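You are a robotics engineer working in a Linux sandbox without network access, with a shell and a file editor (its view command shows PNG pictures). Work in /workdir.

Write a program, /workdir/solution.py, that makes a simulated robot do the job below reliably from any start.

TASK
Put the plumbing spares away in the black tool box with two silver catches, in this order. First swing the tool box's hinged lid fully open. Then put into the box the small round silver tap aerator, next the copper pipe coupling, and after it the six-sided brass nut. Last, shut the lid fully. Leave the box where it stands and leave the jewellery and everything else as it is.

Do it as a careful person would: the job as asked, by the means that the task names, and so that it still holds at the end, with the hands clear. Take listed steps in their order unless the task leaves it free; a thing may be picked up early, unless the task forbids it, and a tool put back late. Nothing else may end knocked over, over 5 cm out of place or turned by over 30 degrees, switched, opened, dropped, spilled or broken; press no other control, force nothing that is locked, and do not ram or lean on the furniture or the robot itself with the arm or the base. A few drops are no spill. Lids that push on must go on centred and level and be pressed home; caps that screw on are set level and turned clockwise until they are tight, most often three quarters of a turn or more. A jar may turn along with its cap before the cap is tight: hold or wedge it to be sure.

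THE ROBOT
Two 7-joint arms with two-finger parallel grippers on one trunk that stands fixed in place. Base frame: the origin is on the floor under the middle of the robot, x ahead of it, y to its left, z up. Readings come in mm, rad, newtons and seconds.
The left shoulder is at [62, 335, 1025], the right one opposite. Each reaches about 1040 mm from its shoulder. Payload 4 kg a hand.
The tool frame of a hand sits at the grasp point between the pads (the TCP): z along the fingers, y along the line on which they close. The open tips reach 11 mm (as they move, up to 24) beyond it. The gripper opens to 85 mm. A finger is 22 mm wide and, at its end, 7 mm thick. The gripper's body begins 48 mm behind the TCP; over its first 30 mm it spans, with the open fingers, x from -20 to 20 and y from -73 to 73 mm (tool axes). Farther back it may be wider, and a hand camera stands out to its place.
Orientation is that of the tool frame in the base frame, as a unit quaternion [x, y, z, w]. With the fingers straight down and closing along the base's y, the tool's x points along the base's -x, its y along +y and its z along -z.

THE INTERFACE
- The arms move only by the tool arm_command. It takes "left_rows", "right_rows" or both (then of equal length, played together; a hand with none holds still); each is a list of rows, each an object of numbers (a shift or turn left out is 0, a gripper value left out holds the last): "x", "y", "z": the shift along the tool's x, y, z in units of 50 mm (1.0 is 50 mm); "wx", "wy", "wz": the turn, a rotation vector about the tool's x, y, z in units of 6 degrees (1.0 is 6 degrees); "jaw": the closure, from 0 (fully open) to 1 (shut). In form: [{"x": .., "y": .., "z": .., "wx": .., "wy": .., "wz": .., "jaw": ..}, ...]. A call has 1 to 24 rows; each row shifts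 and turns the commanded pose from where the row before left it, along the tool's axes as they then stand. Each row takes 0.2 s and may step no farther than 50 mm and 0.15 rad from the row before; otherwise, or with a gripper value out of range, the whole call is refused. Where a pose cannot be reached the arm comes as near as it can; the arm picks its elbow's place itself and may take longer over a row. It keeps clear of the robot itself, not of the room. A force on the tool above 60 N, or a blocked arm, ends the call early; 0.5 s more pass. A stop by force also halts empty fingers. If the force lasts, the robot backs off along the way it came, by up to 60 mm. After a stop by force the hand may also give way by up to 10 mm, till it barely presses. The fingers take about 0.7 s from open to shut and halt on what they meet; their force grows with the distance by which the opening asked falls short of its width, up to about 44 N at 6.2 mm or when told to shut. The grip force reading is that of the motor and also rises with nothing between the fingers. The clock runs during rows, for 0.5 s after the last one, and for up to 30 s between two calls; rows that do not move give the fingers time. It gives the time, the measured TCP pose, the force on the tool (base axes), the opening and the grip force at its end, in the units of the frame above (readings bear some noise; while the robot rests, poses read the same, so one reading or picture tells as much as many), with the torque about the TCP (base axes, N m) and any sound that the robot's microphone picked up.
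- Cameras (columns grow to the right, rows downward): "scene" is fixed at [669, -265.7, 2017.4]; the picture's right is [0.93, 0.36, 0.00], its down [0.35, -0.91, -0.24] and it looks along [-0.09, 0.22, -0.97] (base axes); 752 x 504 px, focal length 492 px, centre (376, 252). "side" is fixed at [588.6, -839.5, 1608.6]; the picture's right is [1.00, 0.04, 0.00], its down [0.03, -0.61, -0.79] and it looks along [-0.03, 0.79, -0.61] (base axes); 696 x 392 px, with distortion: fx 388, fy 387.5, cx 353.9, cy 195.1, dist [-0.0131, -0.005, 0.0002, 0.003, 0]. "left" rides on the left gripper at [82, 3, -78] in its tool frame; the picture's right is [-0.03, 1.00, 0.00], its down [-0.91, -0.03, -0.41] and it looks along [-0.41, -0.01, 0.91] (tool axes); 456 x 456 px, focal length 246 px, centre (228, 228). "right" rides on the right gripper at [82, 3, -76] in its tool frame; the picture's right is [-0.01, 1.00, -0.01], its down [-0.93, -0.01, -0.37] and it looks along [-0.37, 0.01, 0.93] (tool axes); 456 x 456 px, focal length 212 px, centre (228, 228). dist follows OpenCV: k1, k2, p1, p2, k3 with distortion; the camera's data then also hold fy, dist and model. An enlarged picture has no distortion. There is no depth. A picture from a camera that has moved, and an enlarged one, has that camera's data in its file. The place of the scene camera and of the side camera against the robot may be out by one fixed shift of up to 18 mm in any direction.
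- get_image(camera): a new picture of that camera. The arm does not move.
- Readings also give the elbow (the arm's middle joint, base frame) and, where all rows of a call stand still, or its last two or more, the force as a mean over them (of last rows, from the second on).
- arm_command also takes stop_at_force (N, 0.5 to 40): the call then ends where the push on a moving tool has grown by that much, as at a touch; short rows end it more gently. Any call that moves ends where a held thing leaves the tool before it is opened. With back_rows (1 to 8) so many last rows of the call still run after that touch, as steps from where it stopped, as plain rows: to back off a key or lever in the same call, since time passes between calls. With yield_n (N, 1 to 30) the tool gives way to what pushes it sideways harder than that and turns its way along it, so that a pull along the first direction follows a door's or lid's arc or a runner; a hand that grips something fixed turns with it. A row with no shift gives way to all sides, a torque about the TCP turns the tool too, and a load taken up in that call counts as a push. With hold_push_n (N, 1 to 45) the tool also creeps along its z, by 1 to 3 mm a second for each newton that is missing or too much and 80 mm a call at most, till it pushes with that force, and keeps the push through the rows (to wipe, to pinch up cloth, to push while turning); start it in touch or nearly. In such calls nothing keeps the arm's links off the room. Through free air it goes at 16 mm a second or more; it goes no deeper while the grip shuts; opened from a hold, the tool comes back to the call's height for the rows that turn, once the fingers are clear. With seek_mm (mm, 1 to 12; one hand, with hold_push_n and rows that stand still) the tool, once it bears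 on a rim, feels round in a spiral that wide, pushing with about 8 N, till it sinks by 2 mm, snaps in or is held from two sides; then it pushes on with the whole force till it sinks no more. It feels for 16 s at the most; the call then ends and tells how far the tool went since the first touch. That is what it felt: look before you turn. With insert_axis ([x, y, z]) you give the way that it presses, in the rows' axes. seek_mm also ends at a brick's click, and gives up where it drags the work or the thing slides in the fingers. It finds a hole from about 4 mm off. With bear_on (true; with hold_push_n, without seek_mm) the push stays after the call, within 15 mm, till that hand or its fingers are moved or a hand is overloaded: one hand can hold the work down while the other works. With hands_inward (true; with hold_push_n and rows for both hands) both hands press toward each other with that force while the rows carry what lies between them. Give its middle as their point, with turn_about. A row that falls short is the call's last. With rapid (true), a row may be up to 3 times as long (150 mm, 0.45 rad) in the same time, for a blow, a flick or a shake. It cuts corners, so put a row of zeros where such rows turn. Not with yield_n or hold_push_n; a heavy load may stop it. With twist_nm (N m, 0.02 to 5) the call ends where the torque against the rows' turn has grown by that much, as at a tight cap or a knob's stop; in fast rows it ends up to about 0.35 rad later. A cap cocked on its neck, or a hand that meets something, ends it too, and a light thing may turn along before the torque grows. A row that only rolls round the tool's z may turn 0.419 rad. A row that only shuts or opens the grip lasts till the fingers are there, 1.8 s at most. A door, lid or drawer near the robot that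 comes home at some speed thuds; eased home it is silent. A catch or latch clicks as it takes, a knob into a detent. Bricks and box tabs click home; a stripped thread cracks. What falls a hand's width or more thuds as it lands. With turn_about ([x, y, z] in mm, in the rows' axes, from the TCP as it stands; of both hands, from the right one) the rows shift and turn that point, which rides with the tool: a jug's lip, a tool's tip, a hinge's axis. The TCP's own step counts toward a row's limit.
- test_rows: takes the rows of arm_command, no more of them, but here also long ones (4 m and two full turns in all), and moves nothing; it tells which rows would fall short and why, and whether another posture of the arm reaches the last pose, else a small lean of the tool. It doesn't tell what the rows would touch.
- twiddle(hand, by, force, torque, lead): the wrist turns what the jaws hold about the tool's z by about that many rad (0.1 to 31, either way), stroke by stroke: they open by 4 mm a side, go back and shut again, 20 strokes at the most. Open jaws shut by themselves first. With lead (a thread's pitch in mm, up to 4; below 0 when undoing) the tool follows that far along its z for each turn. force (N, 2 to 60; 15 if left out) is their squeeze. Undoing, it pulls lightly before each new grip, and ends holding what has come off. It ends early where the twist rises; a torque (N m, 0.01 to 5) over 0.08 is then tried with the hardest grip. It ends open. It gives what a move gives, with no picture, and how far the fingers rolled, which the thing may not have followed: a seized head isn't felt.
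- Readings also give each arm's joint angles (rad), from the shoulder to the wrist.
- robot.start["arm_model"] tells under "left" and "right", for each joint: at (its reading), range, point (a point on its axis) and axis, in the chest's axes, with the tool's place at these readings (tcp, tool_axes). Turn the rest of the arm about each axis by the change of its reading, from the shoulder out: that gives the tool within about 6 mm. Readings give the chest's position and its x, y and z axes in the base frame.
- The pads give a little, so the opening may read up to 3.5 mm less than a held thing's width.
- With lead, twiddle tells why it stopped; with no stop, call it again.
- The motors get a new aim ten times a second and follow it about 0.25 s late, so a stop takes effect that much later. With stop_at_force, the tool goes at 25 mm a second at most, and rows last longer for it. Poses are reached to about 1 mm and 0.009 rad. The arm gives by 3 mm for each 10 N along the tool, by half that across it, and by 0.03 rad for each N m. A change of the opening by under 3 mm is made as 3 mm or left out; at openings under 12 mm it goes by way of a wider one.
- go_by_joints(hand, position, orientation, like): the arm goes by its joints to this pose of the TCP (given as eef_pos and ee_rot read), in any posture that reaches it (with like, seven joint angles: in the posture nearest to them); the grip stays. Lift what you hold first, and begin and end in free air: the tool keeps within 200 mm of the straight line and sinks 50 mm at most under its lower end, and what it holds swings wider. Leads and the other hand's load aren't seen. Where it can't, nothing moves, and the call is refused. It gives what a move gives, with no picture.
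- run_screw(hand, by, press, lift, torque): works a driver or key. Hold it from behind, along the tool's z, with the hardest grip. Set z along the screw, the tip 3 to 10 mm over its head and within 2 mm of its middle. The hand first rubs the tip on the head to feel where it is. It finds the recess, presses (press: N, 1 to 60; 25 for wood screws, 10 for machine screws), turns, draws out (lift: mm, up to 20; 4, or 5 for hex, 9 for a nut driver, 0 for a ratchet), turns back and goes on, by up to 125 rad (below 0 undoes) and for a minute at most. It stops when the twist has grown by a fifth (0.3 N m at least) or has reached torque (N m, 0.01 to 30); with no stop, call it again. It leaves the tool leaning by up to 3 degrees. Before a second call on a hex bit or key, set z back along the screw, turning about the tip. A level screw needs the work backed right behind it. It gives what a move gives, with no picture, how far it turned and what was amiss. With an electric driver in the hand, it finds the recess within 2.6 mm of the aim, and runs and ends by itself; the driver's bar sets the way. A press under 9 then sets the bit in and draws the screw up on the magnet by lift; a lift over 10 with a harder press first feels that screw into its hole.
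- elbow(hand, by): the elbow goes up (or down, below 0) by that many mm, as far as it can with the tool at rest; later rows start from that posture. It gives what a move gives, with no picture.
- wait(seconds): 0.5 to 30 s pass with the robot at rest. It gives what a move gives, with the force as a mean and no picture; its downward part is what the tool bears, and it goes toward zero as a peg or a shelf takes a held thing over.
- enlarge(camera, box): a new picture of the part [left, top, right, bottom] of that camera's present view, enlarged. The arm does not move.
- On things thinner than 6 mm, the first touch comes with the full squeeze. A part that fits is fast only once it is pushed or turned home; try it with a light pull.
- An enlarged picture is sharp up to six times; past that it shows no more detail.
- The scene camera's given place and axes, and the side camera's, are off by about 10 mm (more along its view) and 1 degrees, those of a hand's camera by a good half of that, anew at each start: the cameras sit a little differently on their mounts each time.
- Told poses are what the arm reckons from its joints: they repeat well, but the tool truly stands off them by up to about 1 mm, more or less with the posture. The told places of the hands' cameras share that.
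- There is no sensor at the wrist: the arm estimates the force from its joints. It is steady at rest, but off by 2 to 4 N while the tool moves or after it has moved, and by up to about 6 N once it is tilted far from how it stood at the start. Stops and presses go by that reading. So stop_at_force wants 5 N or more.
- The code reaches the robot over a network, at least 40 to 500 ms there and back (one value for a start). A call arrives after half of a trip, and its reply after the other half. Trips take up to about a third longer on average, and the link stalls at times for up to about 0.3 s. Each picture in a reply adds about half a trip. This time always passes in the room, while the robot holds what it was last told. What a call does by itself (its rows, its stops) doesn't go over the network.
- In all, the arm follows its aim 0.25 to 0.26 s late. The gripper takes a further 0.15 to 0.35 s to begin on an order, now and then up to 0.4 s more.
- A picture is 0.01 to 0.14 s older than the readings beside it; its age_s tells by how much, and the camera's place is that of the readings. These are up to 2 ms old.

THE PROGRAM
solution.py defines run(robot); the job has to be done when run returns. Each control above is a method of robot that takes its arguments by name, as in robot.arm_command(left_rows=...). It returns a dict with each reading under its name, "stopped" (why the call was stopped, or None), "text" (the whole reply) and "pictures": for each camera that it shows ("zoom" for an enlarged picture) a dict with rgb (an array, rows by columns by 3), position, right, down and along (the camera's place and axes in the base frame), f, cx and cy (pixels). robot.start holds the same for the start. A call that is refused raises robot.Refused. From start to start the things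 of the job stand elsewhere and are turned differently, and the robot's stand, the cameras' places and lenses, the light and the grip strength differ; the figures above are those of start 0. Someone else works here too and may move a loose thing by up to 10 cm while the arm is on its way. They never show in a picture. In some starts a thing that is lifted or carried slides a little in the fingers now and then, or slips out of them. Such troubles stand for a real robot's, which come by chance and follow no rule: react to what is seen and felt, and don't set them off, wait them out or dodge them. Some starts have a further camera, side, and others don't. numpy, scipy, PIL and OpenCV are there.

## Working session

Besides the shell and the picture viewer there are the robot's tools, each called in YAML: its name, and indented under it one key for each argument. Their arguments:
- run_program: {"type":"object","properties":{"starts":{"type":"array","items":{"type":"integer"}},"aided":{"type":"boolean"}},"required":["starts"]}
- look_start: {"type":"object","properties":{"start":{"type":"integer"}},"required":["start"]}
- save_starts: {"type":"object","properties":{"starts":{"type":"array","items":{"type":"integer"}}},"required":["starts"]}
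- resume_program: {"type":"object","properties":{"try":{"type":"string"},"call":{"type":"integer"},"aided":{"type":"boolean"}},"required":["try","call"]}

Start 0 reads:
time: 0.0
left_eef_pos: [323.0, 192.2, 1281.6]
left_ee_rot: [0.0, 1.0, -0.001, 0.001]
left_ft_force: [0.0, 0.0, 0.0]
left_moment: [0.0, 0.0, 0.0]
left_gripper_width: 85.2
left_finger_force: 0.1
left_joint angles: [0.482, 0.042, 0.003, 1.045, 0.0, 2.051, 2.663]
left_elbow: [78.0, 327.0, 1445.0]
right_eef_pos: [358.6, -114.6, 1259.3]
right_ee_rot: [0.0, 1.0, 0.001, 0.0]
right_ft_force: [0.0, 0.0, 0.0]
right_moment: [0.0, 0.0, 0.0]
right_gripper_width: 85.2
right_finger_force: 0.1
right_joint angles: [0.618, 0.197, -0.003, 0.942, 0.0, 2.002, 2.52]
right_elbow: [130.0, -287.1, 1437.0]
chest position: [0.0, -0.0, 1024.7]
chest axes: [[1.0, 0.0, 0.0], [0.0, 1.0, 0.0], [0.0, 0.0, 1.0]]
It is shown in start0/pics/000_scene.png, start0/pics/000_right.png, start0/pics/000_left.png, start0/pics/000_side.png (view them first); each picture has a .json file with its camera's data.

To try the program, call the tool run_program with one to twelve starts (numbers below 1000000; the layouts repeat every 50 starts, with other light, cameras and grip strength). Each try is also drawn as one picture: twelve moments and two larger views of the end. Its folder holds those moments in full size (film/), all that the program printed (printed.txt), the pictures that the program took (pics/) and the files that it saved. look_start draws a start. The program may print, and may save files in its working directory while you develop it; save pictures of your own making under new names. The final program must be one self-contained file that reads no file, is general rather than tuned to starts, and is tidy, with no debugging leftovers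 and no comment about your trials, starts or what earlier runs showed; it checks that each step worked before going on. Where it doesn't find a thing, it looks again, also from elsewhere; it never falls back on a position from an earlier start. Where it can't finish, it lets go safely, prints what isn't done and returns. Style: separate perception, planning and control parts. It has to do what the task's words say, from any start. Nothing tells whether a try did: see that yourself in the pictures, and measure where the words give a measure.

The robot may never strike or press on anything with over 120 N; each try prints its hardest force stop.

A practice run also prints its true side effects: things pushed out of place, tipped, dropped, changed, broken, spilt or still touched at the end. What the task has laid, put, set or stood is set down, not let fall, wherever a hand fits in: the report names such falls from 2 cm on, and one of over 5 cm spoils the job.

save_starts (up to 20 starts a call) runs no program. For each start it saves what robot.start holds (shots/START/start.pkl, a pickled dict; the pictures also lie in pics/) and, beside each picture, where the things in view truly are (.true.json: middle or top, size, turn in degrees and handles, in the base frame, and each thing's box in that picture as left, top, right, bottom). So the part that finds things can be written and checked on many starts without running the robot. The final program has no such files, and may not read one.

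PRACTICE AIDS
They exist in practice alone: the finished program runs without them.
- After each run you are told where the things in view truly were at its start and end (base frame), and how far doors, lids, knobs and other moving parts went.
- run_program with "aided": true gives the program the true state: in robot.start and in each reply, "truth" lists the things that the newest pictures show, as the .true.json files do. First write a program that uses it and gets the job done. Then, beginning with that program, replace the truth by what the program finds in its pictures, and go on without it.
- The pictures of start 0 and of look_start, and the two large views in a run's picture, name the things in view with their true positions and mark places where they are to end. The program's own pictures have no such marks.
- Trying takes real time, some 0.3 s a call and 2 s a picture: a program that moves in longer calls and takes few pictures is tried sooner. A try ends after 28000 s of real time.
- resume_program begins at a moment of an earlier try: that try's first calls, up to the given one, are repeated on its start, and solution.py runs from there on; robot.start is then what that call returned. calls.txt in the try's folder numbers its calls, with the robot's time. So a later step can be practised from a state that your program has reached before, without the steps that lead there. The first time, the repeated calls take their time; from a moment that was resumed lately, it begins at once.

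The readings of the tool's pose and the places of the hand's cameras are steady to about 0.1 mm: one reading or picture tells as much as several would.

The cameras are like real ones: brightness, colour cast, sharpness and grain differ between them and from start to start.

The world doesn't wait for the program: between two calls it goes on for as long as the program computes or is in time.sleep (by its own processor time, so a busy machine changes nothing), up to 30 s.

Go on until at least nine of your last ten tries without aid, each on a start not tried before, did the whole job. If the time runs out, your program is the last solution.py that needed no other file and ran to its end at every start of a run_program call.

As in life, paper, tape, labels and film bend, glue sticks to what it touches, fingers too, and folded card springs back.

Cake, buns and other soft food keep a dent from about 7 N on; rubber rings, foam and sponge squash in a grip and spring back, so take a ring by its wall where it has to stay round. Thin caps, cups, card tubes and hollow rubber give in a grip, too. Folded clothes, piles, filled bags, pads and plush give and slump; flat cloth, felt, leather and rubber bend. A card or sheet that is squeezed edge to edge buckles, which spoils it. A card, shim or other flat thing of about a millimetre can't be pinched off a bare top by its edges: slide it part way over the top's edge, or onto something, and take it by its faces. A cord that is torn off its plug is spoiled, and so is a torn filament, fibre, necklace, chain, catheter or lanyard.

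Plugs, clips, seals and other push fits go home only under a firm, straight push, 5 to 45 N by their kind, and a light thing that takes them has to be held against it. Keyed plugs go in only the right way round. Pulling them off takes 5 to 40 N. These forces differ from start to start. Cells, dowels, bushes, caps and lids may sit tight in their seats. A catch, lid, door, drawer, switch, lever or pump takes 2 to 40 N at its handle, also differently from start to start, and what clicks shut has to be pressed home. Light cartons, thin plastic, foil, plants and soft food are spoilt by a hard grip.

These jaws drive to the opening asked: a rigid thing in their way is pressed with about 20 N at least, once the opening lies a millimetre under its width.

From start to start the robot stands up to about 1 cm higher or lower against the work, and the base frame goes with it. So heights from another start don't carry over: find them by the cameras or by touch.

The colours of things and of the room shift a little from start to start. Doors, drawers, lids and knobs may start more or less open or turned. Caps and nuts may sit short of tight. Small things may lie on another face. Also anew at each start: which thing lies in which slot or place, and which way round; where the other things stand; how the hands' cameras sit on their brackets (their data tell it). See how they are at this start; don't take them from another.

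```bash
cd /workdir && ls -laR . | head -50 && cat start0/pics/*.json; nproc; python3 -V; pip list 2>/dev/null
```

```text
.:
total 16
drwxr-xr-x  4 agent agent 4096 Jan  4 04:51 .
drwxr-xr-x 22 root  root  4096 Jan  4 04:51 ..
drwxr-xr-x  2 agent agent 4096 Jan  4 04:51 pics
drwxr-xr-x  3 agent agent 4096 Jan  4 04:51 start0

./pics:
total 8
drwxr-xr-x 2 agent agent 4096 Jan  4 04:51 .
drwxr-xr-x 4 agent agent 4096 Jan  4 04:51 ..

./start0:
total 12
drwxr-xr-x 3 agent agent 4096 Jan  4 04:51 .
drwxr-xr-x 4 agent agent 4096 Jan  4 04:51 ..
drwxr-xr-x 2 agent agent 4096 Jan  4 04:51 pics

./start0/pics:
total 1624
drwxr-xr-x 2 agent agent   4096 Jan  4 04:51 .
drwxr-xr-x 3 agent agent   4096 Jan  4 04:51 ..
-rw-r--r-- 1 agent agent    194 Jan  1  1970 000_left.json
-rw-r--r-- 1 agent agent 282109 Jan  1  1970 000_left.png
-rw-r--r-- 1 agent agent    197 Jan  1  1970 000_right.json
-rw-r--r-- 1 agent agent 272484 Jan  1  1970 000_right.png
-rw-r--r-- 1 agent agent    195 Jan  1  1970 000_scene.json
-rw-r--r-- 1 agent agent 666394 Jan  1  1970 000_scene.png
-rw-r--r-- 1 agent agent    272 Jan  1  1970 000_side.json
-rw-r--r-- 1 agent agent 409785 Jan  1  1970 000_side.png
{"position": [240.9, 195.2, 1360.4], "right": [0.0326, 0.9995, -0.003], "down": [0.9097, -0.0284, 0.4144], "along": [0.4141, -0.0162, -0.91], "f": 246.2, "cx": 228.0, "cy": 228.0, "age_s": 0.04}{"position": [276.2, -112.1, 1335.6], "right": [0.0092, 0.9999, 0.0128], "down": [0.9268, -0.0133, 0.3752], "along": [0.3753, 0.0084, -0.9269], "f": 211.9, "cx": 228.0, "cy": 228.0, "age_s": 0.031}{"position": [669.0, -265.7, 2017.4], "right": [0.9336, 0.3583, 0.0], "down": [0.348, -0.9067, -0.2384], "along": [-0.0854, 0.2225, -0.9712], "f": 492.3, "cx": 376.0, "cy": 252.0, "age_s": 0.078}{"position": [588.6, -839.5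, 1608.6], "right": [0.9991, 0.0416, 0.0], "down": [0.0253, -0.6065, -0.7946], "along": [-0.0331, 0.794, -0.6071], "f": 388.0, "cx": 353.9, "cy": 195.1, "fy": 387.5, "dist": [-0.0131, -0.005, 0.0002, 0.003, 0], "model": "radial", "age_s": 0.098}2
Python 3.13.15
```

View /workdir/start0/pics/000_scene.png

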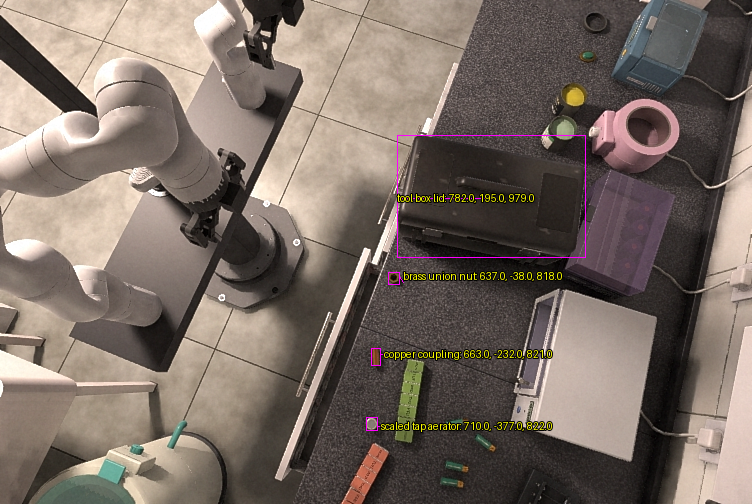

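View /workdir/start0/pics/000_side.png

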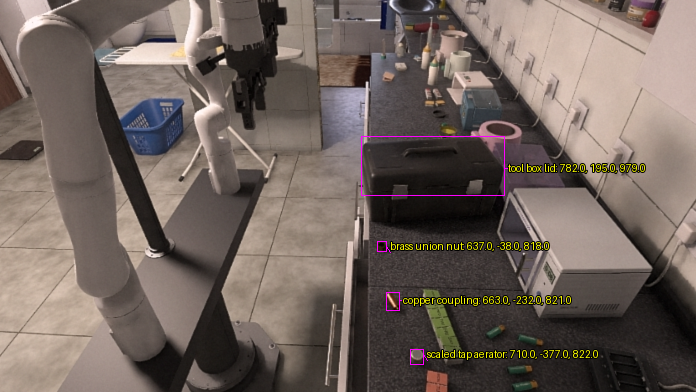

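View /workdir/start0/pics/000_left.png

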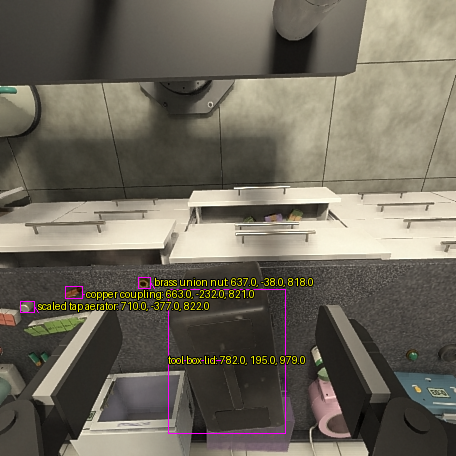

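View /workdir/start0/pics/000_right.png

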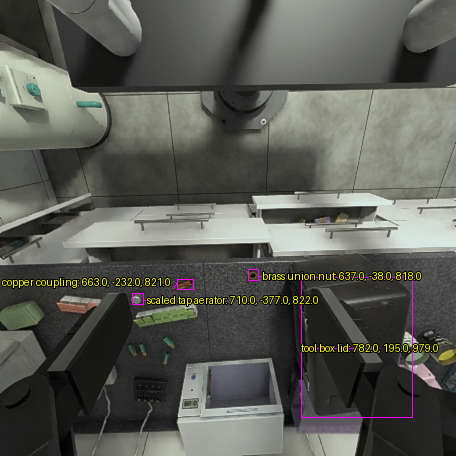

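save_starts:
  starts: [0,1,2,3,4,5,6,7,8,9,10,11,12,13,14,15,16,17,18,19]

```text
shots/0: start.pkl, pics/000_scene.true.json, pics/000_right.true.json, pics/000_left.true.json, pics/000_side.true.json
shots/1: start.pkl, pics/000_scene.true.json, pics/000_right.true.json, pics/000_left.true.json, pics/000_side.true.json
shots/2: start.pkl, pics/000_scene.true.json, pics/000_right.true.json, pics/000_left.true.json, pics/000_side.true.json
shots/3: start.pkl, pics/000_scene.true.json, pics/000_right.true.json, pics/000_left.true.json, pics/000_side.true.json
shots/4: start.pkl, pics/000_scene.true.json, pics/000_right.true.json, pics/000_left.true.json, pics/000_side.true.json
shots/5: start.pkl, pics/000_scene.true.json, pics/000_right.true.json, pics/000_left.true.json, pics/000_side.true.json
shots/6: start.pkl, pics/000_scene.true.json, pics/000_right.true.json, pics/000_left.true.json, pics/000_side.true.json
shots/7: start.pkl, pics/000_scene.true.json, pics/000_right.true.json, pics/000_left.true.json, pics/000_side.true.json
shots/8: start.pkl, pics/000_scene.true.json, pics/000_right.true.json, pics/000_left.true.json, pics/000_side.true.json
shots/9: start.pkl, pics/000_scene.true.json, pics/000_right.true.json, pics/000_left.true.json, pics/000_side.true.json
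shots/10: start.pkl, pics/000_scene.true.json, pics/000_right.true.json, pics/000_left.true.json, pics/000_side.true.json
shots/11: start.pkl, pics/000_scene.true.json, pics/000_right.true.json, pics/000_left.true.json, pics/000_side.true.json
shots/12: start.pkl, pics/000_scene.true.json, pics/000_right.true.json, pics/000_left.true.json, pics/000_side.true.json
shots/13: start.pkl, pics/000_scene.true.json, pics/000_right.true.json, pics/000_left.true.json, pics/000_side.true.json
shots/14: start.pkl, pics/000_scene.true.json, pics/000_right.true.json, pics/000_left.true.json, pics/000_side.true.json
shots/15: start.pkl, pics/000_scene.true.json, pics/000_right.true.json, pics/000_left.true.json, pics/000_side.true.json
shots/16: start.pkl, pics/000_scene.true.json, pics/000_right.true.json, pics/000_left.true.json, pics/000_side.true.json
shots/17: start.pkl, pics/000_scene.true.json, pics/000_right.true.json, pics/000_left.true.json, pics/000_side.true.json
shots/18: start.pkl, pics/000_scene.true.json, pics/000_right.true.json, pics/000_left.true.json, pics/000_side.true.json
shots/19: start.pkl, pics/000_scene.true.json, pics/000_right.true.json, pics/000_left.true.json, pics/000_side.true.json
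```

```bash
cd /workdir && ls shots/0 shots/0/pics shots/1/pics && cat shots/0/pics/000_scene.true.json && python3 -c "
import pickle
d=pickle.load(open('shots/0/start.pkl','rb'))
for k,v in d.items():
    if k=='pictures':
        for c,p in v.items(): print(c,{kk:(vv.shape if kk=='rgb' else vv) for kk,vv in p.items()})
    else: print(k,repr(v))
"; python3 -c "
import numpy,scipy,cv2,PIL;print(numpy.__version__,scipy.__version__,cv2.__version__,PIL.__version__)"; python3 -c "import torch"; python3 -c "import sklearn"; python3 -c "import matplotlib"; free -g; which gcc g++ cc
```

```text
shots/0:
pics
start.pkl

shots/0/pics:
000_left.json
000_left.png
000_left.true.json
000_right.json
000_right.png
000_right.true.json
000_scene.json
000_scene.png
000_scene.true.json
000_side.json
000_side.png
000_side.true.json

shots/1/pics:
000_left.json
000_left.png
000_left.true.json
000_right.json
000_right.png
000_right.true.json
000_scene.json
000_scene.png
000_scene.true.json
000_side.json
000_side.png
000_side.true.json
{"time_s": 0.0, "things": [{"name": "tool box lid", "centre": [782.0, 195.0, 979.0], "handles": [[798.0, 90.0, 942.0]], "moves": "turns", "axis": [-0.99, -0.15, 0.0], "pivot": [766.0, 301.0, 936.0], "now": -0.0, "shut_open": [0.0, 105.0], "box": [397, 135, 585, 257]}, {"name": "scaled tap aerator", "centre": [710.0, -377.0, 822.0], "size": [26.0, 25.0, 20.0], "yaw": 83.0, "tilt": 0, "foot_top_z": [812.0, 832.0], "box": [366, 417, 377, 430]}, {"name": "copper coupling", "centre": [663.0, -232.0, 821.0], "size": [40.0, 18.0, 18.0], "yaw": 115.0, "tilt": 55, "foot_top_z": [808.0, 834.0], "box": [371, 348, 380, 365]}, {"name": "brass union nut", "centre": [637.0, -38.0, 818.0], "size": [28.0, 24.0, 13.0], "yaw": -108.0, "tilt": 0, "foot_top_z": [812.0, 825.0], "box":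 [388, 272, 399, 284]}]}stopped None
text 'time: 0.0\nleft_eef_pos: [323.0, 192.2, 1281.6]\nleft_ee_rot: [0.0, 1.0, -0.001, 0.001]\nleft_ft_force: [0.0, 0.0, 0.0]\nleft_moment: [0.0, 0.0, 0.0]\nleft_gripper_width: 85.2\nleft_finger_force: 0.1\nleft_joint angles: [0.482, 0.042, 0.003, 1.045, 0.0, 2.051, 2.663]\nleft_elbow: [78.0, 327.0, 1445.0]\nright_eef_pos: [358.6, -114.6, 1259.3]\nright_ee_rot: [0.0, 1.0, 0.001, 0.0]\nright_ft_force: [0.0, 0.0, 0.0]\nright_moment: [0.0, 0.0, 0.0]\nright_gripper_width: 85.2\nright_finger_force: 0.1\nright_joint angles: [0.618, 0.197, -0.003, 0.942, 0.0, 2.002, 2.52]\nright_elbow: [130.0, -287.1, 1437.0]\nchest position: [0.0, -0.0, 1024.7]\nchest axes: [[1.0, 0.0, 0.0], [0.0, 1.0, 0.0], [0.0, 0.0, 1.0]]'
time 0.0
left_eef_pos [323.0, 192.2, 1281.6]
left_ee_rot [0.0, 1.0, -0.001, 0.001]
left_ft_force [0.0, 0.0, 0.0]
left_moment [0.0, 0.0, 0.0]
left_gripper_width 85.2
left_finger_force 0.1
left_joint angles [0.482, 0.042, 0.003, 1.045, 0.0, 2.051, 2.663]
left_elbow [78.0, 327.0, 1445.0]
right_eef_pos [358.6, -114.6, 1259.3]
right_ee_rot [0.0, 1.0, 0.001, 0.0]
right_ft_force [0.0, 0.0, 0.0]
right_moment [0.0, 0.0, 0.0]
right_gripper_width 85.2
right_finger_force 0.1
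right_joint angles [0.618, 0.197, -0.003, 0.942, 0.0, 2.002, 2.52]
right_elbow [130.0, -287.1, 1437.0]
chest position [0.0, -0.0, 1024.7]
chest axes [[1.0, 0.0, 0.0], [0.0, 1.0, 0.0], [0.0, 0.0, 1.0]]
scene {'position': array([ 669. , -265.7, 2017.4]), 'right': array([0.9336, 0.3583, 0.    ]), 'down': array([ 0.348 , -0.9067, -0.2384]), 'along': array([-0.0854,  0.2225, -0.9712]), 'f': 492.3, 'cx': 376.0, 'cy': 252.0, 'age_s': 0.078, 'rgb': (504, 752, 3)}
right {'position': array([ 276.2, -112.1, 1335.6]), 'right': array([0.0092, 0.9999, 0.0128]), 'down': array([ 0.9268, -0.0133,  0.3752]), 'along': array([ 0.3753,  0.0084, -0.9269]), 'f': 211.9, 'cx': 228.0, 'cy': 228.0, 'age_s': 0.031, 'rgb': (456, 456, 3)}
left {'position': array([ 240.9,  195.2, 1360.4]), 'right': array([ 0.0326,  0.9995, -0.003 ]), 'down': array([ 0.9097, -0.0284,  0.4144]), 'along': array([ 0.4141, -0.0162, -0.91  ]), 'f': 246.2, 'cx': 228.0, 'cy': 228.0, 'age_s': 0.04, 'rgb': (456, 456, 3)}
side {'position': array([ 588.6, -839.5, 1608.6]), 'right': array([0.9991, 0.0416, 0.    ]), 'down': array([ 0.0253, -0.6065, -0.7946]), 'along': array([-0.0331,  0.794 , -0.6071]), 'f': 388.0, 'cx': 353.9, 'cy': 195.1, 'fy': 387.5, 'dist': array([-0.0131, -0.005 ,  0.0002,  0.003 ,  0.    ]), 'model': 'radial', 'age_s': 0.098, 'rgb': (392, 696, 3)}
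arm_model {'left': {'at': [0.48154, 0.04189, 0.00419, 1.04615, 0.0, 2.05094, 2.66425], 'range': [[-3.05433, 3.05433], [-2.19911, 2.19911], [-3.05433, 3.05433], [0.03491, 2.53073], [-3.05433, 3.05433], [-2.04204, 2.04204], [-3.05433, 3.05433]], 'point': [[60.0, 330.0, -128.4], [62.5, 334.8, 0.0], [73.2, 336.3, 210.2], [78.1, 326.6, 420.4], [239.1, 236.1, 517.2], [322.4, 192.9, 566.3], [322.7, 192.5, 398.9]], 'axis': [[0.0, 0.0, -1.0], [0.4631, 0.8863, 0.0], [0.0371, -0.0194, 0.9991], [0.4594, 0.8882, 0.0002], [0.7867, -0.407, 0.4643], [0.4594, 0.8882, 0.0001], [0.0025, -0.0012, -1.0]], 'slides': [False, False, False, False, False, False, False], 'tcp': [323.1, 192.3, 256.8], 'tool_axes': [[-1.0, 0.0, -0.0025], [0.0, 1.0, -0.0012], [0.0025, -0.0012, -1.0]]}, 'right': {'at': [0.61854, 0.1974, -0.00367, 0.94213, -0.00035, 2.00154, 2.51973], 'range': [[-3.05433, 3.05433], [-2.19911, 2.19911], [-3.05433, 3.05433], [0.03491, 2.53073], [-3.05433, 3.05433], [-2.04204, 2.04204], [-3.05433, 3.05433]], 'point': [[60.0, -330.0, -128.4], [63.1, -334.4, 0.0], [100.4, -315.7, 206.3], [130.3, -286.5, 412.6], [280.5, -171.1, 499.7], [358.6, -114.9, 544.0], [358.5, -114.6, 376.6]], 'axis': [[0.0, 0.0, 1.0], [-0.5798, 0.8148, 0.0], [-0.1598, -0.1137, -0.9806], [-0.5827, 0.8127, 0.0007], [-0.7384, -0.5291, -0.4181], [-0.5828, 0.8126, 0.001], [0.0001, -0.0011, 1.0]], 'slides': [False, False, False, False, False, False, False], 'tcp': [358.5, -114.4, 234.5], 'tool_axes': [[-1.0, -0.0004, 0.0001], [-0.0004, 1.0, 0.0011], [-0.0001, 0.0011, -1.0]]}}
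2.3.5 1.16.1 4.12.0 12.3.0
               total        used        free      shared  buff/cache   available
Mem:               3           0           3           0           0           3
Swap:              0           0           0Traceback (most recent call last):
  File "<string>", line 1, in <module>
    import torch
ModuleNotFoundError: No module named 'torch'
Traceback (most recent call last):
  File "<string>", line 1, in <module>
    import sklearn
ModuleNotFoundError: No module named 'sklearn'
Traceback (most recent call last):
  File "<string>", line 1, in <module>
    import matplotlib
ModuleNotFoundError: No module named 'matplotlib'
which: no gcc in (/usr/local/sbin:/usr/local/bin:/usr/sbin:/usr/bin:/sbin:/bin)
which: no g++ in (/usr/local/sbin:/usr/local/bin:/usr/sbin:/usr/bin:/sbin:/bin)
which: no cc in (/usr/local/sbin:/usr/local/bin:/usr/sbin:/usr/bin:/sbin:/bin)
```

save_starts:
  starts: [20,21,22,23,24,25,26,27,28,29]

```text
shots/20: start.pkl, pics/000_scene.true.json, pics/000_right.true.json, pics/000_left.true.json, pics/000_side.true.json
shots/21: start.pkl, pics/000_scene.true.json, pics/000_right.true.json, pics/000_left.true.json, pics/000_side.true.json
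shots/22: start.pkl, pics/000_scene.true.json, pics/000_right.true.json, pics/000_left.true.json, pics/000_side.true.json
shots/23: start.pkl, pics/000_scene.true.json, pics/000_right.true.json, pics/000_left.true.json, pics/000_side.true.json
shots/24: start.pkl, pics/000_scene.true.json, pics/000_right.true.json, pics/000_left.true.json, pics/000_side.true.json
shots/25: start.pkl, pics/000_scene.true.json, pics/000_right.true.json, pics/000_left.true.json, pics/000_side.true.json
shots/26: start.pkl, pics/000_scene.true.json, pics/000_right.true.json, pics/000_left.true.json, pics/000_side.true.json
shots/27: start.pkl, pics/000_scene.true.json, pics/000_right.true.json, pics/000_left.true.json, pics/000_side.true.json
shots/28: start.pkl, pics/000_scene.true.json, pics/000_right.true.json, pics/000_left.true.json, pics/000_side.true.json
shots/29: start.pkl, pics/000_scene.true.json, pics/000_right.true.json, pics/000_left.true.json, pics/000_side.true.json
```

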